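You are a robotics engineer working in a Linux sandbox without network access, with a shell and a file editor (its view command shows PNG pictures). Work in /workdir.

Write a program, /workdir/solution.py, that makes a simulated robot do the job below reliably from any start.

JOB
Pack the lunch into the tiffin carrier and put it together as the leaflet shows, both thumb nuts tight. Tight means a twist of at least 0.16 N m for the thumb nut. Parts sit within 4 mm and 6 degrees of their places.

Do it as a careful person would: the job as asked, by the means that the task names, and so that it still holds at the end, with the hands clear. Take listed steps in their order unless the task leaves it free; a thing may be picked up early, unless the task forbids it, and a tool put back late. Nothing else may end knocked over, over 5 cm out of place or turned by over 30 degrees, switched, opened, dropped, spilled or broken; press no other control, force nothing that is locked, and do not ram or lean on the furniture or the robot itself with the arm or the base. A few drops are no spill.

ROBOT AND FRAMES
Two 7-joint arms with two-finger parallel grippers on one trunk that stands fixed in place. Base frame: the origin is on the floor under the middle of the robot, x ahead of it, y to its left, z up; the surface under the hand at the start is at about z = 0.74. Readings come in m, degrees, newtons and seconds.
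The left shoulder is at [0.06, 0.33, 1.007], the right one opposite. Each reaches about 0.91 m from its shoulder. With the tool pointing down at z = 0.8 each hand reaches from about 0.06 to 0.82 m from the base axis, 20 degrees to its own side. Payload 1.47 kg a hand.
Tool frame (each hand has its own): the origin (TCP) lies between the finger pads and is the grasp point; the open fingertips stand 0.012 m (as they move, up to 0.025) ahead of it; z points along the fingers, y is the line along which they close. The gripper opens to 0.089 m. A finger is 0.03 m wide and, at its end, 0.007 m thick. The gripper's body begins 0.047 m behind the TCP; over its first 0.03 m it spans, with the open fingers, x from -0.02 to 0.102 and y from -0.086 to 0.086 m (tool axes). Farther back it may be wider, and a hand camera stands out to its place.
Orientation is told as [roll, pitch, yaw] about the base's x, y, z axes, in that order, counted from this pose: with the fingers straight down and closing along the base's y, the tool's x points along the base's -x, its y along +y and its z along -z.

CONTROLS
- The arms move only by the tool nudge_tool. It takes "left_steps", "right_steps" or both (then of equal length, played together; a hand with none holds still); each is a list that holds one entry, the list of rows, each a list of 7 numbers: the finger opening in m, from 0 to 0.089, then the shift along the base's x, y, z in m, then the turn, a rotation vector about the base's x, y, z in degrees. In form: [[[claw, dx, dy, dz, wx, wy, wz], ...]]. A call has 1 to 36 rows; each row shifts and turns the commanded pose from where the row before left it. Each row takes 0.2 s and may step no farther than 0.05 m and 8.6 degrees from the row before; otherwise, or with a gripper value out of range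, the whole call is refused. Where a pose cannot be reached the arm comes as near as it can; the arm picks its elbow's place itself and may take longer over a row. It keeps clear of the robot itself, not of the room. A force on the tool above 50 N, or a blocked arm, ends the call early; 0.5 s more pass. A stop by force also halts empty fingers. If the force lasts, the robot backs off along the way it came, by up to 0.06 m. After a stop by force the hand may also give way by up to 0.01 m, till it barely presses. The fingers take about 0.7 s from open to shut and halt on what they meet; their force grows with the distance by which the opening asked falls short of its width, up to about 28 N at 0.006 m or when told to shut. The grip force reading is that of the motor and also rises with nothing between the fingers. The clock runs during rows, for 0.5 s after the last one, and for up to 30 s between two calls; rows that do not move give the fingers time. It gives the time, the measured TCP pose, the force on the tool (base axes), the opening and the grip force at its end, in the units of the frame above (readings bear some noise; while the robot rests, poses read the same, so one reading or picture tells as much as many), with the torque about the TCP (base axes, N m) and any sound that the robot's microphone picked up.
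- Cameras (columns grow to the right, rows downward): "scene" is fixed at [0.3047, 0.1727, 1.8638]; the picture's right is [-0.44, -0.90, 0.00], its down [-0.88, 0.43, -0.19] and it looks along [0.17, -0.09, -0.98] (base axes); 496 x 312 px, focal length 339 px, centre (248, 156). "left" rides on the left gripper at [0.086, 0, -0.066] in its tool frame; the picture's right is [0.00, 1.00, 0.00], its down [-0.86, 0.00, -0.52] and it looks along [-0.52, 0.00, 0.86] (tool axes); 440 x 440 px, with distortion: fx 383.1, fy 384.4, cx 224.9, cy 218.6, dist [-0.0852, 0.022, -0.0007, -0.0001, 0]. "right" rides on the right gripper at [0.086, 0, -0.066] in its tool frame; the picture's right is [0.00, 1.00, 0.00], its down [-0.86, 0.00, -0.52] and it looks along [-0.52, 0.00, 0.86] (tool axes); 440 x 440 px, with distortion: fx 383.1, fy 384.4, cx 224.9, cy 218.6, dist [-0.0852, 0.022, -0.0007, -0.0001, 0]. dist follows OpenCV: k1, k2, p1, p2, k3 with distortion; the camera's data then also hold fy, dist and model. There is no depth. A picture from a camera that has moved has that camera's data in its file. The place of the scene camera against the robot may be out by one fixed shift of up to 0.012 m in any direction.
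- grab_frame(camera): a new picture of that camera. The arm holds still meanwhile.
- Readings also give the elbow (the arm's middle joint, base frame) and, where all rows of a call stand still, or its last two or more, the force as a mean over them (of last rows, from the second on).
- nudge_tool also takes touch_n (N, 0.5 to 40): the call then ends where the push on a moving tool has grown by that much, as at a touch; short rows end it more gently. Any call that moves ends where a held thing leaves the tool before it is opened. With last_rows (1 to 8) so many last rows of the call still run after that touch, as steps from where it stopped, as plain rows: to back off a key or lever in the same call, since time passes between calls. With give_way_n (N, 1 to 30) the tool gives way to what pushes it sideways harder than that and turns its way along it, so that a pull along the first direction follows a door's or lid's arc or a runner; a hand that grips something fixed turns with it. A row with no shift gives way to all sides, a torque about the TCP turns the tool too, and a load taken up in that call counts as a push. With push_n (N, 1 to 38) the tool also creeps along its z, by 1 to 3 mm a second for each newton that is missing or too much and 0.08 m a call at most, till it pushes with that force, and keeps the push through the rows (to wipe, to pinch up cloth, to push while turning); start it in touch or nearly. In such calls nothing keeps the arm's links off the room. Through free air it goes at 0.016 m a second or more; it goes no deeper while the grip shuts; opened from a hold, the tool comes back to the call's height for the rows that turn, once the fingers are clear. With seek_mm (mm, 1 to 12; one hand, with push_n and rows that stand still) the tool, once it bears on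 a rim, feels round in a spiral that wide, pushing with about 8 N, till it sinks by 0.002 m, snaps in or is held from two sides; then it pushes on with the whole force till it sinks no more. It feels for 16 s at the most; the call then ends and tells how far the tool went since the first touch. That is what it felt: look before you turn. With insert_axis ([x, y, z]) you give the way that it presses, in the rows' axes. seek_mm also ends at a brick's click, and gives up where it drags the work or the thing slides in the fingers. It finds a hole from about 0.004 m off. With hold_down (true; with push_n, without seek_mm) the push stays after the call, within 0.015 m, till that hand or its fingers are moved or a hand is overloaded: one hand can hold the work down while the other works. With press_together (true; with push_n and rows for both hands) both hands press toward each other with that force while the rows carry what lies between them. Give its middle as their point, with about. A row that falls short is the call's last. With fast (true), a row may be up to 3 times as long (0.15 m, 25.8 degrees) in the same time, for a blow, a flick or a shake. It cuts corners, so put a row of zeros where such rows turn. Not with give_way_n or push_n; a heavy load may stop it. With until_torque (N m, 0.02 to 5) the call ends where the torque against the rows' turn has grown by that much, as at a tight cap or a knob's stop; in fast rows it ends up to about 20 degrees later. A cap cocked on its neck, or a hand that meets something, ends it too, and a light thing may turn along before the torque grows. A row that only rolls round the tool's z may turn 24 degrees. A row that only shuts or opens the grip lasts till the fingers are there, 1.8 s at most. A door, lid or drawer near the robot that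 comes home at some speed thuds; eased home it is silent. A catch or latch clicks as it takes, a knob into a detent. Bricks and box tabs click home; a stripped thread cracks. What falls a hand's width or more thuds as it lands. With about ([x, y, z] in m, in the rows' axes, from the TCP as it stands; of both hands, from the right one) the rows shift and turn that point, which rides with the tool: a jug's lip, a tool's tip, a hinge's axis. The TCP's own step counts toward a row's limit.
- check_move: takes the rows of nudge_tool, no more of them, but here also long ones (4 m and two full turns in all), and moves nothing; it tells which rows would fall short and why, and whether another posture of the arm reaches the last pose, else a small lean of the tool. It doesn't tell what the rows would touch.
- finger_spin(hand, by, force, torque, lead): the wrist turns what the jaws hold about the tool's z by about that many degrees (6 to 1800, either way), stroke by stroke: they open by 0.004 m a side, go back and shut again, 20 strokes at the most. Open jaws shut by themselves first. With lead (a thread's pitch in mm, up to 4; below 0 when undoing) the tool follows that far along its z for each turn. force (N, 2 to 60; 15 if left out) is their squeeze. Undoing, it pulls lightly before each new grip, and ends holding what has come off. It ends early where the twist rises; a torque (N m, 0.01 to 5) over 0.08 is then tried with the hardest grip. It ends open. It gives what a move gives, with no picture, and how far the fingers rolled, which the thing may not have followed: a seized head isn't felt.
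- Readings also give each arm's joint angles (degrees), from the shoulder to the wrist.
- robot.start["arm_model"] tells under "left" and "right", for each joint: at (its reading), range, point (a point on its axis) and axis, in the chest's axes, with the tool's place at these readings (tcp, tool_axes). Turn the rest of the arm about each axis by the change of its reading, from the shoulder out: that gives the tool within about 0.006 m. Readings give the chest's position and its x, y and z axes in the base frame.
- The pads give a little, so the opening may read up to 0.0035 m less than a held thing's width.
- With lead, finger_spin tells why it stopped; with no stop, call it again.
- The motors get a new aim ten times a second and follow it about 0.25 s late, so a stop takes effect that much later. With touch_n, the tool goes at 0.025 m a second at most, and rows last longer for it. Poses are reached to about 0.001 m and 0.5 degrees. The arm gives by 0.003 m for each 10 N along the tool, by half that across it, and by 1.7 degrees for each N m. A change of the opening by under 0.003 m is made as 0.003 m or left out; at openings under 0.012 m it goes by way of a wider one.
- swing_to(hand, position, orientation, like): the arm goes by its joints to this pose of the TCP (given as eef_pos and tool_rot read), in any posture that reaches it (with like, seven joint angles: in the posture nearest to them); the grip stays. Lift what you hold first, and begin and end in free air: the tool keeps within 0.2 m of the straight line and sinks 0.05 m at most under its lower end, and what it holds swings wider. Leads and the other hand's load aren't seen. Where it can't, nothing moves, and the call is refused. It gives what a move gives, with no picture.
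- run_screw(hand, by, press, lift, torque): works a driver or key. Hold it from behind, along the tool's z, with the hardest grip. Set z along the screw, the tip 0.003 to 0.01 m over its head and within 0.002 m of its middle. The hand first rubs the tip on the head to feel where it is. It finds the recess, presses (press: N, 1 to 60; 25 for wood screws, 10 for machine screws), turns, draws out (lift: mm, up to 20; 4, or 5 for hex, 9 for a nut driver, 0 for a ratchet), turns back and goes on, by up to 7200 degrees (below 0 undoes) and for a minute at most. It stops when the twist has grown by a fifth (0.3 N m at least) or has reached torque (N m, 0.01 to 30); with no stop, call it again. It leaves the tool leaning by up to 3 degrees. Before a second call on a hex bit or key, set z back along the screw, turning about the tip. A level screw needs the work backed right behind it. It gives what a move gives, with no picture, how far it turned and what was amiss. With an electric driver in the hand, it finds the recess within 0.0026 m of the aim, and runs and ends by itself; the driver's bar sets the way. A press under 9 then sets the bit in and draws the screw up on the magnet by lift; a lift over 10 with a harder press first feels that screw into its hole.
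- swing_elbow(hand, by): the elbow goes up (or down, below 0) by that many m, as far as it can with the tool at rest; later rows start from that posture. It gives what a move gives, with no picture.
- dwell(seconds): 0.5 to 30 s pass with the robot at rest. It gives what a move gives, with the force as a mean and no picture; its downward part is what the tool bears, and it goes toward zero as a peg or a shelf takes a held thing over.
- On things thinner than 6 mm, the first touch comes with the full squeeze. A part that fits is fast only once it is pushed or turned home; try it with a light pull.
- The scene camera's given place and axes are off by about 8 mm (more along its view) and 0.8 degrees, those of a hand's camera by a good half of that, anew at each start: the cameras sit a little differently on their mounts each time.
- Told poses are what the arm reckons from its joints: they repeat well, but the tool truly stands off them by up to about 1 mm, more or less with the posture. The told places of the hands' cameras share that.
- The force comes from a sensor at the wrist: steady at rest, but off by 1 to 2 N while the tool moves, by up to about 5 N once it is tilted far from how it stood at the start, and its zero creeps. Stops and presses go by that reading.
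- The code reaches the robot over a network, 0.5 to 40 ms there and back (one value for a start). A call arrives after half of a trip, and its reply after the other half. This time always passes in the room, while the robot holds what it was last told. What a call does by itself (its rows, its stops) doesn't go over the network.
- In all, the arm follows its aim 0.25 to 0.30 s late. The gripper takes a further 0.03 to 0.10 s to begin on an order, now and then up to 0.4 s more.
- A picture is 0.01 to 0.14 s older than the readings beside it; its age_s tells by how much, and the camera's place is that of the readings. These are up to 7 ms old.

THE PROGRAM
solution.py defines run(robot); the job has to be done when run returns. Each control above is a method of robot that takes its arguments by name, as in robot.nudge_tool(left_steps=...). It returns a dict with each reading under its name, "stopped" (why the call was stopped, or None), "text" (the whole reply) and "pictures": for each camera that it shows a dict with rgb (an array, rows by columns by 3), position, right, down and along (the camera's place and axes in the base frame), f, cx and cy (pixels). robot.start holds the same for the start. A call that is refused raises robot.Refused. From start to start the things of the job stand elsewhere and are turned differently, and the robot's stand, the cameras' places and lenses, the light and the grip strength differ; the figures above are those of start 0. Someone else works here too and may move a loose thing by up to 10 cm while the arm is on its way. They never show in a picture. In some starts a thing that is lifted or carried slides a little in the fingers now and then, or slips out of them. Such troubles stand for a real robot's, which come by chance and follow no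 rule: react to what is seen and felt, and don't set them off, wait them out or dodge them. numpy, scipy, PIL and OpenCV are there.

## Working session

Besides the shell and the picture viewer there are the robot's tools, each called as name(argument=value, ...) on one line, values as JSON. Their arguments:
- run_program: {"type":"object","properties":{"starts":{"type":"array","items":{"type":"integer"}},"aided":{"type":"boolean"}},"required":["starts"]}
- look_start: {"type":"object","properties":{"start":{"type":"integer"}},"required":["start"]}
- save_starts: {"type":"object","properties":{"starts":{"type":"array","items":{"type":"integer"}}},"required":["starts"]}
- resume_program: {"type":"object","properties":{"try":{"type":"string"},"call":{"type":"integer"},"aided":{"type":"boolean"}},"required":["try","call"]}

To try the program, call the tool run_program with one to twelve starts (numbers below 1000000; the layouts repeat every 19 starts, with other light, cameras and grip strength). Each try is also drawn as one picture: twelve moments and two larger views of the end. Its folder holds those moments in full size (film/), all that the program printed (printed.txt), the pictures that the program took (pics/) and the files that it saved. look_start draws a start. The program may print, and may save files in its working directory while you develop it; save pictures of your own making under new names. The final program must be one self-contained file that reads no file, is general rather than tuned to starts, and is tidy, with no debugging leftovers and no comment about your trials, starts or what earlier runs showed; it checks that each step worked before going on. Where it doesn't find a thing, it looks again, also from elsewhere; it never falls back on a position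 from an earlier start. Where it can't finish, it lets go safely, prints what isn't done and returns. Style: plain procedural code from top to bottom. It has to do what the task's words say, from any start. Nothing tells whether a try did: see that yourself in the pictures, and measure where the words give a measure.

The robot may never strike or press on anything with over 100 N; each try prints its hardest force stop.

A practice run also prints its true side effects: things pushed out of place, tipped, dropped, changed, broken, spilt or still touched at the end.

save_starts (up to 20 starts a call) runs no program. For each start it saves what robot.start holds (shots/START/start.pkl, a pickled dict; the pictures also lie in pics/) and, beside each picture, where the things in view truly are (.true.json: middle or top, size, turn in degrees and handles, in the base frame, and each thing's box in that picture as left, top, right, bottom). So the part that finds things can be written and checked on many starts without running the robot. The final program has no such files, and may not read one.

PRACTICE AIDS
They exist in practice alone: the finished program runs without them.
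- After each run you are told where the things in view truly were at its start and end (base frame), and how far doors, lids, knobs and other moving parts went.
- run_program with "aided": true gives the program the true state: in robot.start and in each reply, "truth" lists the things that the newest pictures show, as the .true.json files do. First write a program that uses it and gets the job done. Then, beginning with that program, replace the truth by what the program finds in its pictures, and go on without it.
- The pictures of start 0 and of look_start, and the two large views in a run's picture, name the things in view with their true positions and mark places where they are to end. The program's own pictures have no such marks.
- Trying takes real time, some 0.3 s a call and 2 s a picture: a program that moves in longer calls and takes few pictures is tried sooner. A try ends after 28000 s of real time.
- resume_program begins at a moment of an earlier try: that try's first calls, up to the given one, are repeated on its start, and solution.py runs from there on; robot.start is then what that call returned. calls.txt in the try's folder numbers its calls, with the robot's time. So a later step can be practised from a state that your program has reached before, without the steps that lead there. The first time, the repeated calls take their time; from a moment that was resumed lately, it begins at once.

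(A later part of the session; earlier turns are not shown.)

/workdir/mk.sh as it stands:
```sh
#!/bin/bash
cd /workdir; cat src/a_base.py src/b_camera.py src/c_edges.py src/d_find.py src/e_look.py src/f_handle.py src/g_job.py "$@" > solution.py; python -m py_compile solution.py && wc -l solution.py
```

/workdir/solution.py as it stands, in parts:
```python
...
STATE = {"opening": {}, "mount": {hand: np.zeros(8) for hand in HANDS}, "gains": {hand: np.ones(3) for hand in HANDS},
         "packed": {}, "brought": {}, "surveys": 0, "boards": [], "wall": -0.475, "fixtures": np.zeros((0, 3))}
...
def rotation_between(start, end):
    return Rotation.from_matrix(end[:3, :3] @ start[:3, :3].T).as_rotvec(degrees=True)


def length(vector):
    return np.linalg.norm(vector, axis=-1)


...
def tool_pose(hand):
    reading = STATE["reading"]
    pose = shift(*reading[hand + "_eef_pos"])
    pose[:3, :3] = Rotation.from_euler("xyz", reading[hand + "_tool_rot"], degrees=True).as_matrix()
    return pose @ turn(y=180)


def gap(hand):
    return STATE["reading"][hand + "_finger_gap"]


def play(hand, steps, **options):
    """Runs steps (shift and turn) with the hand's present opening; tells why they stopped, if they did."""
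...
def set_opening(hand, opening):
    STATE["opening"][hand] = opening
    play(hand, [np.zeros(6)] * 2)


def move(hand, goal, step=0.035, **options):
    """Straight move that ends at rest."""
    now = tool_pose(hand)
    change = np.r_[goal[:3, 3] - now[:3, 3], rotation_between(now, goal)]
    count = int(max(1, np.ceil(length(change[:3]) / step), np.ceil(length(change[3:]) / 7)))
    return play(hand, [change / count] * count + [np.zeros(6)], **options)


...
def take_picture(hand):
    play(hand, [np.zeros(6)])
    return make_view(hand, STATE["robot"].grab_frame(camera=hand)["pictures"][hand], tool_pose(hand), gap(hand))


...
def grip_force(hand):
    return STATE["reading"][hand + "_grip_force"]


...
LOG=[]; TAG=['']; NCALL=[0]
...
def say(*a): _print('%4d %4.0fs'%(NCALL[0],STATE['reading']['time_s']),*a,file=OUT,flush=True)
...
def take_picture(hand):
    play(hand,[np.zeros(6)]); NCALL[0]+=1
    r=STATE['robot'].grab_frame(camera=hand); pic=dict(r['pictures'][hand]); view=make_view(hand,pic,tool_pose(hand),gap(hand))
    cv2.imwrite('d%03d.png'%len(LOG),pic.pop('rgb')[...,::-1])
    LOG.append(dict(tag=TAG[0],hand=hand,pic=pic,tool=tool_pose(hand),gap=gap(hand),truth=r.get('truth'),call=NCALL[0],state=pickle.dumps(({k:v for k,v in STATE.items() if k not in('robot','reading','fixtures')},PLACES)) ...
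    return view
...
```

```bash
cd /workdir && cat src/b_camera.py src/c_edges.py; cat dev.py lg.sh resume.py t14.py
```

```text
# ---------------------------------------------------------------- pictures

def camera_pose(view):
    """The told camera pose, put right by the measured mount (shift, turn) and the lean of the real tool."""
    mount = STATE["mount"][view["hand"]]
    pivot = shift(*view["tool"][:3, 3]) @ turn(z=heading_of(view["tool"][:3, 3] - SHOULDER[view["hand"]]))
    return pivot @ turn(*mount[6:]) @ inverse(pivot) @ varied(view["told"], mount[:6])


def project(view, points):
    local = apply(inverse(view["camera"]), points)
    flat = local[:, :2] / np.maximum(local[:, 2:], 1e-3)
    square = np.minimum((flat ** 2).sum(axis=1, keepdims=True), 2.0)
    k1, k2, p1, p2, k3 = view["distortion"]
    bent = flat * (1 + square * (k1 + square * (k2 + square * k3)) + 2 * flat @ [[p2], [p1]]) + square * (p2, p1)
    return bent * view["focal"] + view["centre"]


def point_seen(view, pixel, z):
    """The point at height z that a pixel shows."""
    matrix = np.array([[view["focal"][0], 0, view["centre"][0]], [0, view["focal"][1], view["centre"][1]], [0, 0, 1]])
    flat = cv2.undistortPoints(np.reshape(pixel, (1, 1, 2)).astype(float), matrix, view["distortion"]).ravel()
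    camera = view["camera"]
    ray = camera[:3, :3] @ (*flat, 1)
    return camera[:3, 3] + ray * (z - camera[2, 3]) / min(ray[2], -1e-3)


def sample(image, pixels):
    pixels = pixels.astype(np.float32)
    return cv2.remap(image, pixels[..., 0], pixels[..., 1], cv2.INTER_LINEAR)


def outline_mask(view, points):
    mask = np.zeros(view["rgb"].shape[:2], np.uint8)
    return cv2.fillConvexPoly(mask, cv2.convexHull(np.clip(project(view, points), -3000, 3000).round().astype(np.int32)), 1)


def aimed(view):
    """Sets a view's camera pose and the mask of what the fingers leave free."""
    view["camera"] = camera_pose(view)
    fingers = sum(outline_mask(view, apply(view["tool"], corners(box))) for box in finger_boxes(view["opening"])[:6])
    view["free"] = cv2.erode((fingers == 0).astype(np.uint8), np.ones((7, 7)), borderValue=0)
    return view


def make_view(hand, shot, pose, opening):
    told = shift(*shot["position"])
    told[:3, :3] = Rotation.from_matrix(np.transpose([shot["right"], shot["down"], shot["along"]])).as_matrix()
    view = {"hand": hand, "told": told, "tool": pose, "opening": opening, "rgb": shot["rgb"], "distortion": np.array(shot["dist"], float),
            "focal": np.array([shot["f"], shot["fy"]]), "centre": np.array([shot["cx"], shot["cy"]]),
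            "image": cv2.GaussianBlur(shot["rgb"].astype(np.float32), (0, 0), 0.7)}
    return aimed(view)


def take_picture(hand):
    play(hand, [np.zeros(6)])
    return make_view(hand, STATE["robot"].grab_frame(camera=hand)["pictures"][hand], tool_pose(hand), gap(hand))


# ---------------------------------------------------------------- fitting parts to edges

def edge_rows(points, tangents, face_a, face_b, tube=0.0, dark=False):
    """Edge samples: point, tangent, normals of the two faces that meet there, radius of a round bar, darkness."""
    sides = [(points, sign * tangents, face_a, face_b) for sign in ((1, -1) if tube else (1,))]
    return np.vstack([np.column_stack([np.broadcast_to(column, points.shape) for column in side]
                                      + [np.full((len(points), 2), (tube, dark))]) for side in sides])


def circle_edge(radius, z, count, x=0.0, faces=(1, 0), keep=lambda radial: slice(None), **bar):
    """`faces`: the flat face looks up (1), down (-1) or is absent (0); the round face looks out (1) or in (-1)."""
    radial = ring(1.0, 0.0, count)
    radial = radial[keep(radial)]
    return edge_rows(radial * radius + (x, 0, z), np.cross(UP, radial), faces[0] * UP, faces[1] * radial, **bar)


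def line_edge(start, end, count, tube=0.0):
    """A straight edge, or with `tube` both sides of a round bar."""
    tangent = np.subtract(end, start) / length(np.subtract(end, start))
    return edge_rows(np.linspace(start, end, count), tangent, 0 * UP, 0 * UP, tube)


def cylinder_edges(radius, bottom, top, count):
    return stacked(circle_edge(radius, top, count, faces=(1, 1)), circle_edge(radius, bottom, count, faces=(-1, 1)),
                   line_edge((0, 0, bottom + 0.001), (0, 0, top - 0.001), 5, radius))


def eyelets(z, hole):
    return [edge for side in (1, -1) for edge in (
        circle_edge(hole, z, 16, side * ROD_OFFSET),
        circle_edge(0.009, z, 28, side * ROD_OFFSET, keep=lambda radial: side * radial[:, 0] > -0.5))]


def rod_edges(bottom):
    count = int((ROD_TOP - bottom) / 0.005) + 4
    return stacked(*[edge for x in (ROD_OFFSET, -ROD_OFFSET) for edge in (
        line_edge((x, 0, bottom), (x, 0, ROD_TOP - 0.001), count, 0.003), circle_edge(0.003, ROD_TOP, 12, x))])


def from_the_side(*edges):
    """Edges that count only where a part is seen from the side of its y axis."""
    edges = stacked(*edges)
    edges[:, 6:12] = 0, 1, -1.5, 0, -1, -1.5
    return edges


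def strand_edges(radius, z, slope):
    """One turn of the noodles' oval nest, where its surface slopes by some degrees."""
    radial = ring(1.0, 0.0, int(2400 * radius) + 8)
    tangents = np.cross(UP, radial) * (1.66, 1, 1)
    tangents /= length(tangents)[:, None]
    face = np.cos(np.radians(slope)) * UP + np.sin(np.radians(slope)) * np.cross(tangents, UP)
    return edge_rows(radial * (1.66 * radius, radius, 0) + z * UP, tangents, face, face)


RIM = circle_edge(0.061, 0.0506, 72, tube=0.002, dark=True)
EDGES = {
    "frame": stacked(circle_edge(0.061, 0.005, 72, keep=lambda radial: np.abs(radial[:, 1]) > 0.17), rod_edges(0.02)),
    "tier": stacked(RIM, *eyelets(0.0423, 0.00425)),
    "lid": circle_edge(0.0622, 0.0089, 96),
    "handle": stacked(line_edge((-0.031, 0, 0.0683), (0.031, 0, 0.0683), 20, 0.0077), *eyelets(0.0398, 0.0038), from_the_side(
        line_edge((-0.064, 0, 0.0385), (0.064, 0, 0.0385), 24, 0.002), *[edge for side in (1, -1) for edge in (
            line_edge((side * ROD_OFFSET, 0, 0.003), (side * ROD_OFFSET, 0, 0.034), 10, 0.009),
            line_edge((side * 0.035, 0, 0.044), (side * 0.035, 0, 0.058), 5, 0.002))])),
    "nut": stacked(cylinder_edges(0.0122, 0.0045, 0.0139, 40), circle_edge(0.0034, 0.0139, 16),
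                   circle_edge(0.007, 0.0, 24, faces=(-1, 0)), circle_edge(0.0035, 0.0, 16, faces=(-1, 0))),
    "pot": stacked(cylinder_edges(0.0207, 0.0226, 0.031, 48), circle_edge(0.019, 0.0, 32, faces=(-1, 0)),
                   line_edge((0, 0, 0.002), (0, 0, 0.02), 12, 0.0195)),
    "parcel": stacked(*[ring(radius, z, 12) + corner for radius, z in ((0.0009, 0.0), (0.0055, 0.01), (0.0055, 0.0235), (0.0021, 0.0297))
                        for corner in rectangle((0.0248, 0.0384))]),
    "noodles": stacked(*[strand_edges(radius, 0.03, 0) for radius in np.linspace(0.004, 0.021, 9)], strand_edges(0.023, 0.027, 45),
                       strand_edges(0.0245, 0.023, 70), strand_edges(0.0255, 0.018, 85), strand_edges(0.026, 0.012, 90)),
}
HELD_EDGES = {  # what the camera sees of a part that is in its own hand
    "lid": EDGES["lid"], "nut": EDGES["nut"],
    "tier": stacked(circle_edge(0.0606, 0.052, 144, tube=0.0018, dark=True), circle_edge(0.0623, 0.0047, 96, faces=(0, 1)), *eyelets(0.0429, 0.0046)),
    "handle": stacked(*eyelets(0.0398, 0.0041)[:2], *[line_edge((0.04, y, 0.04), (0.066, y, 0.04), 12) for y in (0.0062, -0.0062)],
                      line_edge((0, 0, 0.0683), (0.028, 0, 0.0683), 12, 0.0078), line_edge((0.0327, -0.004, 0.0735), (0.0327, 0.004, 0.0735), 12),
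                      line_edge((0.0373, -0.005, 0.04), (0.0373, 0.005, 0.04), 8)),
}
ROD_END = stacked(line_edge((0, 0, 0.185), (0, 0, 0.1955), 12, 0.003), circle_edge(0.003, 0.1957, 24, faces=(0, -1)), circle_edge(0.0022, ROD_TOP, 12))
SLEEVE = stacked(circle_edge(0.009, 0.183, 36), circle_edge(0.0039, 0.183, 24, faces=(0, 1)), line_edge((0, 0, 0.165), (0, 0, 0.18), 8, 0.009))


def carrier_edges(parts, lowest):
    """Edges of the rods, as far as they stand free over a height, and of some packed parts, with the nuts that are on."""
    bare = max([lowest] + [SEATS[name] + 0.044 for name in STATE["packed"] if kind_of(name) in ("tier", "handle")])
    edges = stacked(rod_edges(bare), *[EDGES[kind_of(part)] + np.eye(14)[2] * SEATS[part] for part in parts if part in STATE["packed"]])
    for seat in [seat[:3, 3] for name, seat in STATE["packed"].items() if kind_of(name) == "nut"]:
        edges = stacked(edges[length(edges[:, :2] - seat[:2]) > 0.012], EDGES["nut"] + np.r_[seat, np.zeros(11)])
    return edges


def edges_of(name):
    """The edges of a part; for the frame, those of its rods together with the parts that lie uppermost on it."""
    return carrier_edges((top_part(), "handle"), 0.02) if name == "frame" and STATE["packed"] else EDGES[kind_of(name)]


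def outline_edges(view, pose, solid):
    """Edge samples spread evenly round the outline of a convex solid."""
    order = cv2.convexHull(project(view, apply(pose, solid)).astype(np.float32), clockwise=True, returnPoints=False).ravel()
    loop = solid[np.r_[order, order[0]]]
    run = np.r_[0, np.cumsum(length(np.diff(loop, axis=0)))]
    points = np.transpose([np.interp(np.arange(48) / 48 * run[-1], run, axis) for axis in loop.T])
    tangents = np.roll(points, -1, axis=0) - np.roll(points, 1, axis=0)
    return edge_rows(points, tangents / length(tangents)[:, None], 0 * UP, 0 * UP, dark=True)


def visible_edges(view, pose, edges):
    """Points in the part's frame where the picture should show an edge, their pixels, directions across, darkness."""
    if edges.shape[1] == 3:
        edges = outline_edges(view, pose, edges)
    toward = apply(inverse(pose), view["camera"][:3, 3]) - edges[:, :3]
    toward /= length(toward)[:, None]
    sideways = np.cross(edges[:, 3:6], toward)
    points = edges[:, :3] + edges[:, 12:13] * sideways / length(sideways)[:, None]
    pixels = project(view, apply(pose, points))
    along = project(view, apply(pose, points + 1e-4 * edges[:, 3:6])) - pixels
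    across = along[:, ::-1] * (-1, 1) / length(along)[:, None]
    faces = edges[:, 6:12].reshape(-1, 2, 3)
    facing = ((faces * toward[:, None]).sum(axis=2).max(axis=1) > 0.03) | ~faces.any(axis=(1, 2))
    seen = facing & ((length(sideways) > 0.75) | (edges[:, 12] < 0.01)) & (sample(view["free"], pixels[None])[0] > 0)
    return points[seen], pixels[seen], across[seen], edges[seen, 13:] > 0


def contrast(inner, outer, dark):
    """Size of a colour step; for a dark bar only a step up to a brighter outside counts."""
    return length(outer - inner) * ~(dark & ((outer - inner).sum(axis=2) < 0))


def edge_profiles(view, pixels, across, dark, span):
    """Contrast at half-pixel steps across each expected edge."""
    steps = np.arange(-span - 1.5, span + 1.6, 0.5)
    line = pixels[:, None] + across[:, None] * steps[:, None]
    along = (across[:, ::-1] * (1, -1))[:, None]
    colours = sum(sample(view["image"], line + offset * along) for offset in (-1, 0, 1)) / 3
    return steps[2:-2], contrast(colours[:, :-4], colours[:, 4:], dark)


def nearest_edges(view, pose, edges, span):
    """For each expected edge the best one within `span` pixels: part points, found pixels, directions, offsets."""
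    points, pixels, across, dark = visible_edges(view, pose, edges)
    if not len(points):
        return points, pixels, across, np.zeros(0)
    steps, strength = edge_profiles(view, pixels, across, dark, span)
    peak = (strength[:, 1:-1] >= strength[:, :-2]) & (strength[:, 1:-1] > strength[:, 2:]) & (strength[:, 1:-1] > 12)
    score = peak * np.sqrt(strength[:, 1:-1]) * np.exp(-(steps[1:-1] / span) ** 2)
    best, row = score.argmax(axis=1) + 1, np.arange(len(points))
    before, top, after = strength[row, best - 1], strength[row, best], strength[row, best + 1]
    offset = steps[best] + 0.25 * (before - after) / np.minimum(before - 2 * top + after, -1e-6)
    offset[~peak.any(axis=1)] = np.nan
    return points, pixels + across * offset[:, None], across, offset


def edge_misses(view, pose, found):
    points, pixels, across, _ = found
    return np.nan_to_num(((project(view, apply(pose, points)) - pixels) * across).sum(axis=1))


def edge_score(views, pose, edges, tolerance=0.8):
    """Share of the expected edges that the pictures show within `tolerance` pixels."""
    offsets = np.concatenate([nearest_edges(view, pose, edges, 3)[3] for view in views])
    return (np.abs(offsets) < tolerance).sum() / max(len(offsets), 20)


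def edge_support(view, pose, edges, shifts=np.zeros((1, 2))):
    """Summed colour change across the expected edges, for each of some shifts in the picture."""
    _, pixels, across, dark = visible_edges(view, pose, edges)
    if not len(pixels):
        return np.zeros(len(shifts))
    spots, step = pixels[:, None] + shifts, 1.5 * across[:, None]
    return np.sqrt(contrast(sample(view["image"], spots - step), sample(view["image"], spots + step), dark)).sum(axis=0)


def shifts_within(reach):
    return np.mgrid[-reach:reach + 1:2, -reach:reach + 1:2].reshape(2, -1).T


def matched_edges(view, pose, edges, span):
    """Like `nearest_edges`; over a wide span the edges are looked for all together."""
    if span < 10:
        return nearest_edges(view, pose, edges, span)
    points, pixels, across, _ = visible_edges(view, pose, edges)
    shifts = shifts_within(span)
    return points, pixels + shifts[edge_support(view, pose, edges, shifts).argmax()], across, None


def solve(misses, change, scale):
    """Least squares that discounts misses beyond `scale` pixels; `change` counts in expected spreads."""
    for _ in range(4):
        miss = misses(change)
        slopes = np.transpose([(misses(change + 1e-3 * axis) - miss) / 1e-3 for axis in np.eye(len(change))])
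        step = np.zeros(len(change))
        for _ in range(4):
            weighted = slopes.T / (1 + ((miss + slopes @ step) / scale) ** 2) / scale ** 2
            step = -np.linalg.solve(weighted @ slopes + np.eye(len(change)), weighted @ miss + change)
        change = change + step
        if np.abs(slopes @ step).max(initial=0) < 1:
            break
    return change


def fit_edges(views, start, edges, spread, spans, axes=np.eye(4)):
    """Pose that lays the edges on the pictures; `spread` is the doubt about `start` (m and degrees) in `axes` of the part."""
    def posed(trial):
        return varied(start @ axes, trial * spread) @ inverse(axes)
    change = np.zeros(6)
    for span in spans:
        found = [matched_edges(view, posed(change), edges, span) for view in views]
        change = solve(lambda trial: np.concatenate([edge_misses(view, posed(trial), edge) for view, edge in zip(views, found)]),
                       change, min(span / 4, 3))
    return posed(change)


def line_directions(view):
    """Per pixel a vector: its size tells how clear a fine line is there, its angle is twice that of the line's normal."""
    grey = np.log(view["rgb"].astype(np.float32).mean(axis=2) + 10)
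    fine = cv2.GaussianBlur(grey, (0, 0), 0.6) - cv2.GaussianBlur(grey, (0, 0), 1.8)
    slope = cv2.Sobel(fine, -1, 1, 0) + 1j * cv2.Sobel(fine, -1, 0, 1)
    doubled = slope ** 2 / (np.abs(slope) ** 2 + 0.04)
    return cv2.GaussianBlur(np.dstack([doubled.real, doubled.imag]).astype(np.float32), (0, 0), 1.5)


def strand_score(views, pose):
    """How well the line directions in some views follow the strands of the noodles; about 1 at the best."""
    agreement = []
    for view in views:
        _, pixels, across, _ = visible_edges(view, pose, EDGES["noodles"])
        if len(pixels):
            agreement += list((sample(view["image"], pixels[None])[0] @ (1, 1j) / (across @ (1, 1j)) ** 2).real)
    return 2.5 * sum(agreement) / max(len(agreement), 150)


def fit_strands(views, start):
    def posed(trial):
        return start @ shift(*0.004 * trial[:2]) @ turn(z=8 * trial[2])
    options = {"initial_simplex": np.eye(4, 3), "xatol": 0.04, "fatol": 0.002}
    return posed(minimize(lambda trial: -strand_score(views, posed(trial)), np.zeros(3), method="Nelder-Mead", options=options).x)


def fit_part(name, views, start, spread, spans=(12, 8, 6, 4, 3, 2.5)):
    """A part's pose near `start`; `spread` is the doubt about its middle, in the base's axes."""
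    if name == "noodles":
        return fit_strands(views, start)
    return fit_edges(views, start, edges_of(name), spread, spans, inverse(start) @ shift(*middle(name, start)))


def fit_mount(hand, views, start, edges):
    """Finds how the camera really sits, from views of one round part that lies flat; tells how well they then agree."""
    spread = np.array([0.01, 0.01, 0.0002, 0.02, 0.02, 0] + [0.004] * 3 + [0.4] * 3 + [0.1, 0.1])

    def adopt(trial):
        part, STATE["mount"][hand] = np.split(trial * spread, [6])
        for view in views:
            view["camera"] = camera_pose(view)
        return varied(start, part)

    def misses(trial):
        pose = adopt(trial)
        return np.concatenate([edge_misses(view, pose, edge) for view, edge in zip(views, found)])
    change = np.zeros(len(spread))
    for span in (36, 14, 8, 6, 4, 3, 2, 2):
        found = [matched_edges(view, adopt(change), edges, span) for view in views]
        change = solve(misses, change, min(span / 4, 3))
    return min(edge_score([view], adopt(change), edges, 1.5) for view in views)

import pickle,glob,sys,os,time
def build(*parts):
    g={}
    exec(compile(''.join(open('/workdir/src/'+p).read() for p in parts),'built','exec'),g)
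    return g
import numpy as np, cv2
RUNS=sorted(glob.glob('/workdir/runs/014_*'))+sorted(glob.glob('/workdir/runs/013_*'))
NAMES={'tiffin frame':'frame','green tier':'green tier','yellow tier':'yellow tier','pink tier':'pink tier','sticky rice parcel':'parcel','dressing pot':'red pot','peanut pot':'blue pot','noodle salad helping':'noodles','tiffin lid':'lid','carrying handle':'handle','thumb nut':'nut'}
def load_run(G,run,want=None):
    L=pickle.load(open(run+'/log.pkl','rb')); V=[]; T={}
    for i,l in enumerate(L):
        for t in l['truth'] or []:
            if 'size' in t:
                n=NAMES.get(t['name'],t['name'])
                if not any(k[0]==n and np.linalg.norm(np.subtract(k[1],t['centre']))<0.01 for k in T): T[(n,tuple(t['centre']))]=t
        if want and not any(l['tag'].startswith(w) for w in want): continue
        shot=dict(l['pic']); shot['rgb']=cv2.imread(run+'/d%03d.png'%i)[...,::-1].copy()
        v=G['make_view'](l['hand'],shot,l['tool'],l['gap']); v['tag']=l['tag']; v['i']=i; v['truth']=l['truth']; V.append(v)
    truth=[dict(t,name=k[0],pose=G['shift'](t['centre'][0],t['centre'][1],t['centre'][2]-t['size'][2]/2)@G['turn'](z=t['yaw'])) for k,t in T.items()]
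    return V,truth
def grid(ims,cols,name,sc=1):
    ims=[cv2.resize(i,None,fx=sc,fy=sc,interpolation=cv2.INTER_AREA if sc<1 else cv2.INTER_CUBIC) if sc!=1 else i for i in ims]
    h=max(i.shape[0] for i in ims); w=max(i.shape[1] for i in ims); W=np.zeros((-(-len(ims)//cols)*h,cols*w,3),np.uint8)
    for k,i in enumerate(ims): W[k//cols*h:k//cols*h+i.shape[0],k%cols*w:k%cols*w+i.shape[1]]=i
    cv2.imwrite('/workdir/v/'+name+'.png',W[...,::-1])
def crop(G,v,c,half,size=110,pts=None,label=None,img=None):
    uv=G['project'](v,np.array([c]))[0]; d=np.linalg.norm(v['camera'][:3,3]-c); r=half*384/d; k=size/2/r
    M=np.array([[k,0,size/2-k*uv[0]],[0,k,size/2-k*uv[1]]]); im=cv2.warpAffine(v['rgb'] if img is None else img,M,(size,size),flags=cv2.INTER_CUBIC)
    if pts is not None:
        for p in G['project'](v,pts)*k+M[:,2]:
            if 0<=p[0]<size-.5 and 0<=p[1]<size-.5: im[int(p[1]+.5),int(p[0]+.5)]=(255,0,255)
    if label: cv2.putText(im,label,(2,10),0,0.35,(0,255,255),1)
    return im
def setup(G,run,want):
    S=G['STATE']; S['mount']=pickle.load(open('/workdir/mounts.pkl','rb'))[run]; V,T=load_run(G,run,want)
    for h in G['HANDS']:
        S['gains'][h]=np.ones(3); G['balance_colours'](h,[v for v in V if v['hand']==h and v['tag']=='survey'])
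    S['boards']=[(t['pose'],np.array(t['size'][:2])) for t in T if 'board' in t['name']]
    return V,T
def err(G,n,P,t):
    d=(G['middle'](n,P)-t['centre'])*1000; y=(G['heading_of'](P[:3,0])-t['yaw']+90)%180-90 if G['kind_of'](n) not in G['ROUND'] else 0
    return '%.0f,%.0f,%.0f y%.0f t%.0f%s'%(*d,y,G['tilt_of'](P),'/%d'%t['tilt'] if t['tilt'] else '')
ALL=('a_base.py','b_camera.py','c_edges.py','d_find.py','e_look.py','f_handle.py','g_job.py')
def restore(G,run,i):
    """State as it was at picture i of a debug run; returns the view."""
    L=pickle.load(open(run+'/log.pkl','rb')); l=L[i]; s,p=pickle.loads(l['state']); G['STATE'].update(s); G['PLACES'].clear(); G['PLACES'].update(p)
    f=sorted(glob.glob(run+'/state_*.pkl'))[-1]; G['STATE']['fixtures']=pickle.load(open(f,'rb'))[0]['fixtures']
    G['STATE']['reading']={h+'_joint angles':[0]*7 for h in G['HANDS']}
    return pic(G,run,i,L)
def pic(G,run,i,L):
    l=L[i]; shot=dict(l['pic']); shot['rgb']=cv2.imread(run+'/d%03d.png'%i)[...,::-1].copy()
    v=G['make_view'](l['hand'],shot,l['tool'],l['gap']); v.update(tag=l['tag'],i=i,truth=l['truth']); return v
def overlay(G,v,pose,edges,sc=2,col=(255,0,255),im=None):
    im=cv2.resize(v['rgb'],None,fx=sc,fy=sc,interpolation=cv2.INTER_CUBIC) if im is None else im
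    for p in G['visible_edges'](v,pose,edges)[1]: cv2.circle(im,tuple(np.round((p+.5)*sc-.5).astype(int).tolist()),1,col,-1)
    return im
#!/bin/bash
# lg.sh RUN FROM TO : compact log between two calls
awk -v a=$2 -v b=$3 '$1>=a && $1<=b' /workdir/runs/$1/dbg.txt | grep -v " carrier \| seen \|  wall\|== inst" | sed -E 's/^ *([0-9]+) +[0-9]+s +/\1 /; s/ +/ /g; s/\[ /[/g; s/stopped in //; s/; the commanded.*//; s/ \[[-0-9., ]*\] \[[-0-9., ]*\]$//' | cut -c1-140
"""python resume.py RUN CALL [prelude code] [steps...]: builds solution.py with the debug wrapper and a saved state."""
import sys,subprocess,base64,zlib
run,call=sys.argv[1],int(sys.argv[2]); pre=sys.argv[3] if len(sys.argv)>3 else ''
b=open('/workdir/runs/%s/state_%04d.pkl'%(run,call),'rb').read()
open('/tmp/z_resume.py','w').write('import base64,zlib\nRESUME=(zlib.decompress(base64.b64decode(%r)),*%r)\n'%(base64.b64encode(zlib.compress(b)).decode(),sys.argv[4:])+('def PRELUDE():\n    '+pre+'\n' if pre else ''))
subprocess.run(['/workdir/mk.sh','src/z_debug.py','/tmp/z_resume.py'])
from dev import *
import re
for s in sys.argv[1:]:
    run='runs/'+s; L=pickle.load(open(run+'/log.pkl','rb')); txt=open(run+'/dbg.txt').read(); c0=int(re.search(r'(\d+) +\d+s == tighten',txt)[1]); o=[]
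    spins=[(int(m[1]),m[2],m[3],m[4]) for m in re.finditer(r'(\d+) +\d+s +spin 0.21 (\S+) \d+ \[[^\]]*\] (\[[^\]]*\]) (\[[^\]]*\])',txt)]
    for i,l in enumerate(L):
        if l['call']>c0 and (i+1==len(L) or L[i+1]['call']>l['call']+6):
            T={}
            for k in L[i-2:i+1]:
                for t in k['truth']: T[t['name']+('' if 'nut' not in t['name'] else 'AB'[t['centre'][1]>[u for u in k['truth'] if 'lid' in u['name']][0]['centre'][1]])]=t
            f=T['tiffin lid']['yaw'] if 'carrying handle' not in T else T['carrying handle']['yaw']
            sp=next((x for x in spins if x[0]>l['call']),('','','',''))
            o.append('%s r%s M%s'%(' '.join('%.0f'%((T[k]['yaw']-f)%360) for k in('thumb nutA','thumb nutB') if k in T),sp[1],sp[2].split(',')[-1][:-1]))
    print(s,' | '.join(o))
```

```bash
cd /workdir && python t14.py 029_start2 029_start4 029_start5 029_start9 029_start10; grep -n "tighten\|spin" runs/029_start5/dbg.txt | cut -c1-230 | head -40; ls runs/029_start5/state_*
```

```text
029_start2 74 138 r163.0 M 0.03 | 342 138 r11.0 M 0.03 | 342 129 r17.0 M 0.03 | 342 129 r21.0 M 0.03 | 342 126 r17.0 M 0.03 | 342 126 r21.0 M 0.02 | 342 125 r17.0 M 0.03 | 342 125 r21.0 M 0.03 | 342 125 r17.0 M 0.03 | 342 125 r21.0 M 0.03 | 342 125 r21.0 M 0.03 | 342 125 r22.0 M 0.02
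029_start4 136 54 r115.0 M 0.01 | 136 323 r1.0 M 0.01 | 127 323 r11.0 M 0.0
029_start5 168 344 r138.0 M -0.01 | 69 344 r20.0 M 0.03 | 69 338 r401.0 M -0.01 | 67 337 r21.0 M 0.01 | 68 338 r402.0 M -0.02 | 66 337 r21.0 M 0.02 | 67 337 r22.0 M -0.01 | 66 337 r21.0 M 0.03 | 66 337 r153.0 M -0.01 | 66 337 r21.0 M 0.04 | 66 336 r253.0 M -0.01 | 80 336 r21.0 M 0.03
029_start9 32 110 r163.0 M 0.01 | 323 110 r31.0 M -0.01 | 322 88 r20.0 M 0.0 | 322 88 r1.0 M -0.01 | 323 87 r17.0 M 0.0 | 322 86 r1.0 M 0.0 | 323 85 r15.0 M -0.01 | 323 85 r17.0 M -0.01 | 323 83 r17.0 M -0.01 | 322 83 r17.0 M -0.01 | 322 83 r112.0 M -0.01 | 322 83 r17.0 M -0.02
029_start10 80 193 r41.0 M 0.0 | 20 193 r31.0 M 0.0 | 21 168 r0.0 M 0.01 | 19 168 r1.0 M 0.0
140: 977 1285s   spin 0.06 1070.0 7 [0.5165, -0.0224, 0.9554] [-0.08, -0.01, 0.0] [-0.1, 0.7, 0.5]
141: 978 1351s   spin 0.06 900.0 6 [0.516, -0.0226, 0.9534] [-0.11, 0.0, -0.01] [0.1, 0.7, 0.3]
142: 979 1384s   stop finger_spin the twist at the wrist rose to the torque asked for
143: 979 1384s   spin 0.06 189.0 4 [0.5158, -0.0225, 0.9527] [-0.1, 0.0, 0.0] [0.0, 0.8, 0.5]
163:1113 1598s   spin 0.06 1070.0 7 [0.4726, 0.1244, 0.956] [-0.13, 0.03, 0.0] [0.3, 1.0, 0.5]
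164:1114 1657s   spin 0.06 890.0 6 [0.475, 0.1251, 0.9542] [-0.17, 0.03, 0.0] [0.3, 1.3, 0.4]
165:1115 1690s   stop finger_spin the twist at the wrist rose to the torque asked for
166:1115 1690s   spin 0.06 183.0 4 [0.4742, 0.1255, 0.9538] [-0.13, 0.06, -0.01] [0.5, 0.9, 0.7]
169:1128 1704s == tighten('nut 1',)
171:1150 1744s   stop finger_spin the twist at the wrist rose to the torque asked for
172:1150 1744s   spin 0.21 138.0 3 [0.5163, -0.0227, 0.9519] [-0.12, 0.05, -0.01] [0.5, 1.0, 0.5]
173:1154 1748s == tighten('nut 2',)
175:1177 1788s   stop finger_spin the twist at the wrist rose to the torque asked for
176:1177 1788s   spin 0.21 20.0 2 [0.4739, 0.1266, 0.9524] [0.02, 0.04, 0.03] [0.4, -0.2, 0.2]
177:1181 1792s == tighten('nut 1',)
179:1204 1882s   stop finger_spin the twist at the wrist rose to the torque asked for
180:1204 1882s   spin 0.21 401.0 8 [0.5162, -0.0227, 0.9525] [-0.16, 0.1, -0.01] [0.9, 1.3, 0.5]
181:1208 1886s == tighten('nut 2',)
183:1225 1922s   stop finger_spin the twist at the wrist rose to the torque asked for
184:1225 1922s   spin 0.21 21.0 2 [0.4746, 0.1269, 0.9526] [0.01, 0.01, 0.01] [0.2, -0.2, 0.3]
185:1229 1926s == tighten('nut 1',)
187:1252 2003s   stop finger_spin the twist at the wrist rose to the torque asked for
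188:1252 2003s   spin 0.21 402.0 7 [0.5147, -0.022, 0.9514] [-0.11, 0.12, -0.02] [0.9, 1.0, 0.5]
189:1256 2008s == tighten('nut 2',)
191:1279 2049s   stop finger_spin the twist at the wrist rose to the torque asked for
192:1279 2049s   spin 0.21 21.0 2 [0.4748, 0.1271, 0.953] [0.02, 0.05, 0.02] [0.3, -0.3, 0.3]
193:1283 2054s == tighten('nut 1',)
195:1304 2093s   stop finger_spin the twist at the wrist rose to the torque asked for
196:1304 2093s   spin 0.21 22.0 2 [0.515, -0.0225, 0.9519] [-0.11, 0.15, -0.01] [1.1, 0.9, 0.3]
197:1308 2098s == tighten('nut 2',)
199:1331 2137s   stop finger_spin the twist at the wrist rose to the torque asked for
200:1331 2137s   spin 0.21 21.0 2 [0.4747, 0.1266, 0.9513] [-0.01, 0.04, 0.03] [0.4, -0.1, 0.1]
201:1335 2142s == tighten('nut 1',)
203:1358 2194s   stop finger_spin the twist at the wrist rose to the torque asked for
204:1358 2194s   spin 0.21 153.0 4 [0.5153, -0.0222, 0.9512] [-0.15, 0.12, -0.01] [0.9, 1.3, 0.3]
205:1362 2199s == tighten('nut 2',)
207:1385 2237s   stop finger_spin the twist at the wrist rose to the torque asked for
208:1385 2237s   spin 0.21 21.0 2 [0.475, 0.1265, 0.9525] [-0.1, 0.11, 0.04] [0.8, 0.4, 0.2]
209:1389 2242s == tighten('nut 1',)
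211:1408 2303s   stop finger_spin the twist at the wrist rose to the torque asked for
runs/029_start5/state_0002.pkl
runs/029_start5/state_0123.pkl
runs/029_start5/state_0241.pkl
runs/029_start5/state_0309.pkl
runs/029_start5/state_0376.pkl
runs/029_start5/state_0445.pkl
runs/029_start5/state_0512.pkl
runs/029_start5/state_0578.pkl
runs/029_start5/state_0647.pkl
runs/029_start5/state_0709.pkl
runs/029_start5/state_0775.pkl
runs/029_start5/state_0840.pkl
runs/029_start5/state_0994.pkl
runs/029_start5/state_1128.pkl
runs/029_start5/state_1154.pkl
runs/029_start5/state_1181.pkl
runs/029_start5/state_1208.pkl
runs/029_start5/state_1229.pkl
runs/029_start5/state_1256.pkl
runs/029_start5/state_1283.pkl
runs/029_start5/state_1308.pkl
runs/029_start5/state_1335.pkl
runs/029_start5/state_1362.pkl
runs/029_start5/state_1389.pkl
runs/029_start5/state_1412.pkl
runs/029_start5/state_1444.pkl
```

```bash
cd /workdir && cat > /tmp/z_exp2.py <<'EOF'

def truth_nuts(hand):
    take_picture(hand); T=LOG[-1]['truth']
    return [(t['name'][-6:],round(t['yaw'],1),np.round(t['centre'],4).tolist()) for t in T if 'nut' in t['name'] and 'pea' not in t['name'] or 'handle' in t['name']]
def twist(hand): return STATE['reading'][hand+'_moment'][2]
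_spin=spin
def spin(hand,torque):
    if torque<0.1: return _spin(hand,torque)
    start=tool_pose(hand); say('nuts',truth_nuts(hand)); total=0
    for k in range(5):
        set_opening(hand,0.0); play(hand,[np.zeros(6)]*3); z=twist(hand); say(' shut',z,gap(hand),grip_force(hand),STATE['reading'][hand+'_ft_force'])
        stopped=play(hand,[np.r_[0,0,0,0,0,-1.]]*34+[np.zeros(6)]*2,until_torque=0.19)
        a=length(rotation_between(start,tool_pose(hand))); say(' stroke',round(a,1),twist(hand),stopped and STATE['reading']['text'][:400])
        play(hand,[np.zeros(6)]*3); say(' rest',twist(hand),STATE['reading'][hand+'_ft_force'])
        total+=a
        if stopped:
            for j in range(6 if N[0]<2 else 14 if N[0]>3 else 2):
                play(hand,[np.r_[0,0,0,0,0,-1.]]*2+[np.zeros(6)]*3); say('  more',round(length(rotation_between(start,tool_pose(hand))),1),twist(hand),STATE['reading'][hand+'_ft_force'],[x[1] for x in truth_nuts(hand)])
        set_opening(hand,0.034); say(' open',twist(hand),truth_nuts(hand))
        if stopped: break
        move(hand,start)
    N[0]+=1
    return 0 if N[0]>4 else 99
N=[0]
EOF
python resume.py 029_start5 1128 && cat /tmp/z_exp2.py >> solution.py && python -m py_compile solution.py; grep -n "^1128\|^1127\| 1128 " runs/029_start5/calls.txt | cut -c1-200; sed -n 1,3p runs/029_start5/calls.txt | cut -c1-200
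```

```text
1807 solution.py
1127:1127 1704.2 s nudge_tool
1128:1128 1704.3 s grab_frame
1 1.0 s nudge_tool
2 1.9 s nudge_tool
3 2.9 s nudge_tool
```

resume_program(try="029_start5", call=1128, aided=true)

```text
start 5: the program ran to its end; ended at 2129 s after 374 calls; force stops 0; side effects: none; picture: runs/030_start5/film.png
truly, at the start (base frame, m): tiffin frame middle [0.573, 0.078, 0.838], turned -5.0 degrees; green tier middle [0.498, 0.458, 0.776], turned -6.0 degrees; yellow tier middle [0.485, 0.275, 0.776], turned 177.0 degrees; pink tier middle [0.681, 0.326, 0.776], turned 176.0 degrees; sticky rice parcel middle [0.472, -0.199, 0.764], turned 168.0 degrees; dressing pot middle [0.393, -0.315, 0.755], turned -138.0 degrees; sticky rice parcel middle [0.636, -0.04, 0.761], turned -138.0 degrees; peanut pot middle [0.461, -0.41, 0.755], turned -53.0 degrees; noodle salad helping middle [0.586, -0.13, 0.765], turned 11.0 degrees; tiffin lid middle [0.588, -0.275, 0.764], turned 91.0 degrees; carrying handle middle [0.691, -0.173, 0.788], turned 91.0 degrees; thumb nut middle [0.771, -0.142, 0.747], turned 62.0 degrees; thumb nut middle [0.747, -0.029, 0.747], turned 176.0 degrees; lunch board middle [0.566, -0.205, 0.745], turned -89.0 degrees; tier board middle [0.617, 0.368, 0.745], turned -95.0 degrees
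truly, at the end (base frame, m): tiffin frame middle [0.494, 0.053, 0.838], turned -76.0 degrees; green tier middle [0.494, 0.053, 0.771], turned -76.0 degrees; yellow tier middle [0.495, 0.054, 0.819], turned 104.0 degrees; pink tier middle [0.494, 0.054, 0.867], turned 104.0 degrees; tiffin lid middle [0.494, 0.055, 0.901], turned 135.0 degrees; carrying handle middle [0.494, 0.054, 0.921], turned 104.0 degrees; thumb nut middle [0.475, 0.128, 0.93], turned 79.0 degrees; thumb nut middle [0.513, -0.021, 0.93], turned 173.0 degrees; tier board middle [0.617, 0.368, 0.745], turned -95.0 degrees
369 The carrier is packed and both nuts are tight.
```

```bash
cd /workdir && cut -c1-260 runs/030_start5/dbg.txt | grep -v " carrier " | head -120
```

```text
   2 1706s == tighten('nut 1',)
  21 1726s nuts [('handle', 106.0, [0.496, 0.053, 0.921]), ('mb nut', 90.0, [0.474, 0.126, 0.93]), ('mb nut', -86.0, [0.516, -0.022, 0.93])]
  23 1728s  shut -0.02 0.0239 23.1 [0.9, 0.2, 0.6]
  24 1736s  stroke 34.0 0.02 None
  25 1737s  rest 0.01 [0.6, 0.9, 0.4]
  28 1739s  open -0.01 [('handle', 106.0, [0.495, 0.053, 0.921]), ('mb nut', 89.0, [0.474, 0.126, 0.93]), ('mb nut', -120.0, [0.516, -0.022, 0.93])]
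  31 1743s  shut -0.02 0.0239 22.8 [1.1, 0.0, 0.6]
  32 1753s  stroke 34.1 0.05 None
  33 1754s  rest 0.04 [0.4, 1.3, 0.7]
  36 1756s  open -0.01 [('handle', 106.0, [0.495, 0.053, 0.921]), ('mb nut', 89.0, [0.474, 0.126, 0.93]), ('mb nut', -153.0, [0.516, -0.022, 0.93])]
  39 1760s  shut 0.08 0.0239 23.4 [0.2, 1.2, 1.0]
  40 1772s  stroke 33.9 0.03 None
  41 1773s  rest -0.02 [0.3, 1.0, 0.3]
  44 1775s  open -0.01 [('handle', 106.0, [0.495, 0.053, 0.921]), ('mb nut', 89.0, [0.474, 0.126, 0.93]), ('mb nut', -170.0, [0.516, -0.022, 0.93])]
  47 1779s  shut -0.1 0.0236 23.0 [1.3, 0.4, 0.4]
  48 1783s   stop nudge_tool stopped in row 12 (right hand): the torque grew by the amount asked; the commanded pose is now the measured one
  48 1783s  stroke 11.1 -0.04 time_s: 1783.1
left_eef_pos: [0.3603, 0.5002, 1.0799]
left_tool_rot: [0.2, -0.1, -150.2]
left_ft_force: [0.4, -0.3, 0.1]
left_moment: [0.02, 0.05, 0.01]
left_finger_gap: 0.0887
left_grip_force: 0.0
left_joint angles: [-29.1, -25.8, -0.5, 123.1, 0.0, 82.7, 0.3]
left_elbow: [-0.01, 0.291, 1.294]
right_eef_pos: [0.5159, -0.0221, 0.9519]
right_tool_rot: [-0.1, 0.0, -161.0]
right_ft_force: [0.3, 1.3, 0
  49 1784s  rest 0.02 [0.6, 1.5, 0.7]
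  52 1787s   more 12.7 0.11 [0.5, 1.1, 0.7] [106.0, 89.0, -176.0]
  55 1789s   more 14.8 0.15 [0.4, 1.2, 0.9] [106.0, 89.0, -177.0]
  58 1791s   more 16.5 0.17 [1.0, 1.1, 0.6] [106.0, 89.0, -179.0]
  61 1794s   more 18.7 0.21 [0.9, 1.0, 0.7] [105.0, 89.0, 180.0]
  64 1796s   more 20.7 0.08 [0.9, 0.7, 0.7] [105.0, 89.0, 178.0]
  67 1798s   more 22.5 0.18 [0.5, 0.8, 0.7] [105.0, 89.0, 177.0]
  70 1800s  open -0.02 [('handle', 105.0, [0.495, 0.053, 0.921]), ('mb nut', 89.0, [0.474, 0.126, 0.93]), ('mb nut', 177.0, [0.516, -0.022, 0.93])]
  74 1805s == tighten('nut 2',)
  98 1834s nuts [('handle', 105.0, [0.495, 0.053, 0.921]), ('mb nut', 89.0, [0.474, 0.126, 0.93]), ('mb nut', 177.0, [0.516, -0.022, 0.93])]
 100 1836s  shut -0.05 0.0239 23.4 [-0.1, -1.3, 0.5]
 101 1842s   stop nudge_tool stopped in row 19 (left hand): the torque grew by the amount asked; the commanded pose is now the measured one
 101 1842s  stroke 17.3 -0.09 time_s: 1842.3
left_eef_pos: [0.4742, 0.1277, 0.9526]
left_tool_rot: [0.2, 0.0, 132.6]
left_ft_force: [0.1, -0.1, 0.3]
left_moment: [0.0, -0.01, -0.09]
left_finger_gap: 0.0232
left_grip_force: 23.0
left_joint angles: [25.1, -0.7, 0.9, 120.2, 0.3, 60.5, -21.6]
left_elbow: [0.1042, 0.3091, 1.3008]
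right_eef_pos: [0.3305, -0.4293, 1.1198]
right_tool_rot: [0.1, 0.1, 179.9]
right_ft_force: [0.8, 0.9, 0
 102 1844s  rest 0.03 [-0.1, -0.2, 0.3]
 105 1846s   more 18.9 0.18 [0.0, -0.3, 0.4] [105.0, 88.0, 176.0]
 108 1848s   more 21.0 0.2 [0.2, -0.4, 0.3] [105.0, 87.0, 176.0]
 111 1850s   more 23.1 0.18 [-0.1, -0.1, 0.6] [105.0, 85.0, 176.0]
 114 1853s   more 24.9 0.22 [0.0, -0.3, 0.3] [105.0, 84.0, 176.0]
 117 1855s   more 27.1 0.2 [0.2, -0.3, 0.4] [105.0, 83.0, 176.0]
 120 1858s   more 29.0 0.17 [0.0, 0.0, 0.5] [105.0, 82.0, 176.0]
 123 1860s  open 0.02 [('handle', 105.0, [0.495, 0.053, 0.921]), ('mb nut', 82.0, [0.475, 0.127, 0.93]), ('mb nut', 176.0, [0.515, -0.022, 0.93])]
 127 1864s == tighten('nut 1',)
 149 1892s nuts [('handle', 105.0, [0.495, 0.053, 0.921]), ('mb nut', 82.0, [0.475, 0.127, 0.93]), ('mb nut', 176.0, [0.515, -0.022, 0.93])]
 151 1894s  shut -0.09 0.0239 22.5 [1.7, -0.3, 0.5]
 152 1903s  stroke 33.6 0.13 None
 153 1904s  rest 0.09 [0.8, 1.1, 0.4]
 156 1906s  open 0.0 [('handle', 105.0, [0.495, 0.053, 0.921]), ('mb nut', 82.0, [0.475, 0.127, 0.93]), ('mb nut', 175.0, [0.514, -0.022, 0.93])]
 159 1910s  shut 0.08 0.0239 22.7 [1.5, -0.4, 0.6]
 160 1917s   stop nudge_tool stopped in row 23 (right hand): the torque grew by the amount asked; the commanded pose is now the measured one
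 160 1917s  stroke 21.7 0.04 time_s: 1916.6
left_eef_pos: [0.3599, 0.5001, 1.0799]
left_tool_rot: [0.1, -0.1, -150.1]
left_ft_force: [0.4, -0.2, 0.3]
left_moment: [0.01, 0.04, 0.02]
left_finger_gap: 0.0883
left_grip_force: 0.2
left_joint angles: [-29.7, -25.8, 0.0, 123.1, 0.2, 82.8, 0.2]
left_elbow: [-0.0099, 0.29, 1.2942]
right_eef_pos: [0.5145, -0.0213, 0.9523]
right_tool_rot: [0.2, 0.0, -171.8]
right_ft_force: [0.8, 1.4, 0
 161 1918s  rest -0.01 [0.8, 1.1, 0.3]
 164 1920s   more 23.2 0.09 [0.4, 1.0, 0.8] [104.0, 82.0, 174.0]
 167 1922s   more 25.2 0.24 [1.1, 1.1, 0.4] [104.0, 82.0, 174.0]
 170 1924s  open -0.02 [('handle', 104.0, [0.494, 0.054, 0.921]), ('mb nut', 82.0, [0.475, 0.128, 0.93]), ('mb nut', 174.0, [0.513, -0.021, 0.93])]
 174 1929s == tighten('nut 2',)
 198 1956s nuts [('handle', 104.0, [0.494, 0.054, 0.921]), ('mb nut', 82.0, [0.475, 0.128, 0.93]), ('mb nut', 174.0, [0.513, -0.021, 0.93])]
 200 1958s  shut 0.11 0.0236 22.4 [0.4, -0.5, 0.2]
 201 1967s   stop nudge_tool stopped in row 28 (left hand): the torque grew by the amount asked; the commanded pose is now the measured one
 201 1967s  stroke 26.9 -0.01 time_s: 1966.7
left_eef_pos: [0.4744, 0.1286, 0.9525]
left_tool_rot: [0.0, 0.0, 123.0]
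left_ft_force: [0.2, -0.1, 0.6]
left_moment: [0.01, 0.03, -0.01]
left_finger_gap: 0.0236
left_grip_force: 23.5
left_joint angles: [26.8, -0.8, -0.9, 120.3, 0.0, 60.4, -31.0]
left_elbow: [0.104, 0.3089, 1.3012]
right_eef_pos: [0.3301, -0.4294, 1.1205]
right_tool_rot: [0.2, 0.0, -179.9]
right_ft_force: [0.9, 1.3, 
 202 1968s  rest 0.04 [0.3, -0.1, 0.4]
 205 1970s   more 28.3 0.24 [0.0, -0.2, 0.4] [104.0, 81.0, 174.0]
 208 1972s   more 30.3 0.14 [0.5, -0.2, 0.4] [104.0, 81.0, 174.0]
 211 1974s  open 0.01 [('handle', 104.0, [0.494, 0.054, 0.921]), ('mb nut', 81.0, [0.475, 0.128, 0.93]), ('mb nut', 174.0, [0.513, -0.021, 0.93])]
 215 1979s == tighten('nut 1',)
 239 2008s nuts [('handle', 104.0, [0.494, 0.054, 0.921]), ('mb nut', 81.0, [0.475, 0.128, 0.93]), ('mb nut', 174.0, [0.513, -0.021, 0.93])]
 241 2010s  shut 0.07 0.0239 23.4 [1.5, -0.2, 0.9]
 242 2011s   stop nudge_tool stopped in row 3 (right hand): the torque grew by the amount asked; the commanded pose is now the measured one
 242 2011s  stroke 0.6 -0.07 time_s: 2010.8
left_eef_pos: [0.3599, 0.4998, 1.08]
left_tool_rot: [0.1, 0.0, -150.0]
left_ft_force: [0.2, -0.2, 0.2]
left_moment: [0.01, 0.02, 0.01]
left_finger_gap: 0.0883
left_grip_force: 0.1
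left_joint angles: [-29.6, -26.0, 0.0, 123.3, 0.1, 82.6, 0.4]
left_elbow: [-0.011, 0.2901, 1.293]
right_eef_pos: [0.5127, -0.0221, 0.9527]
right_tool_rot: [-0.1, -0.4, -150.5]
right_ft_force: [1.1, 0.2, 0.
```

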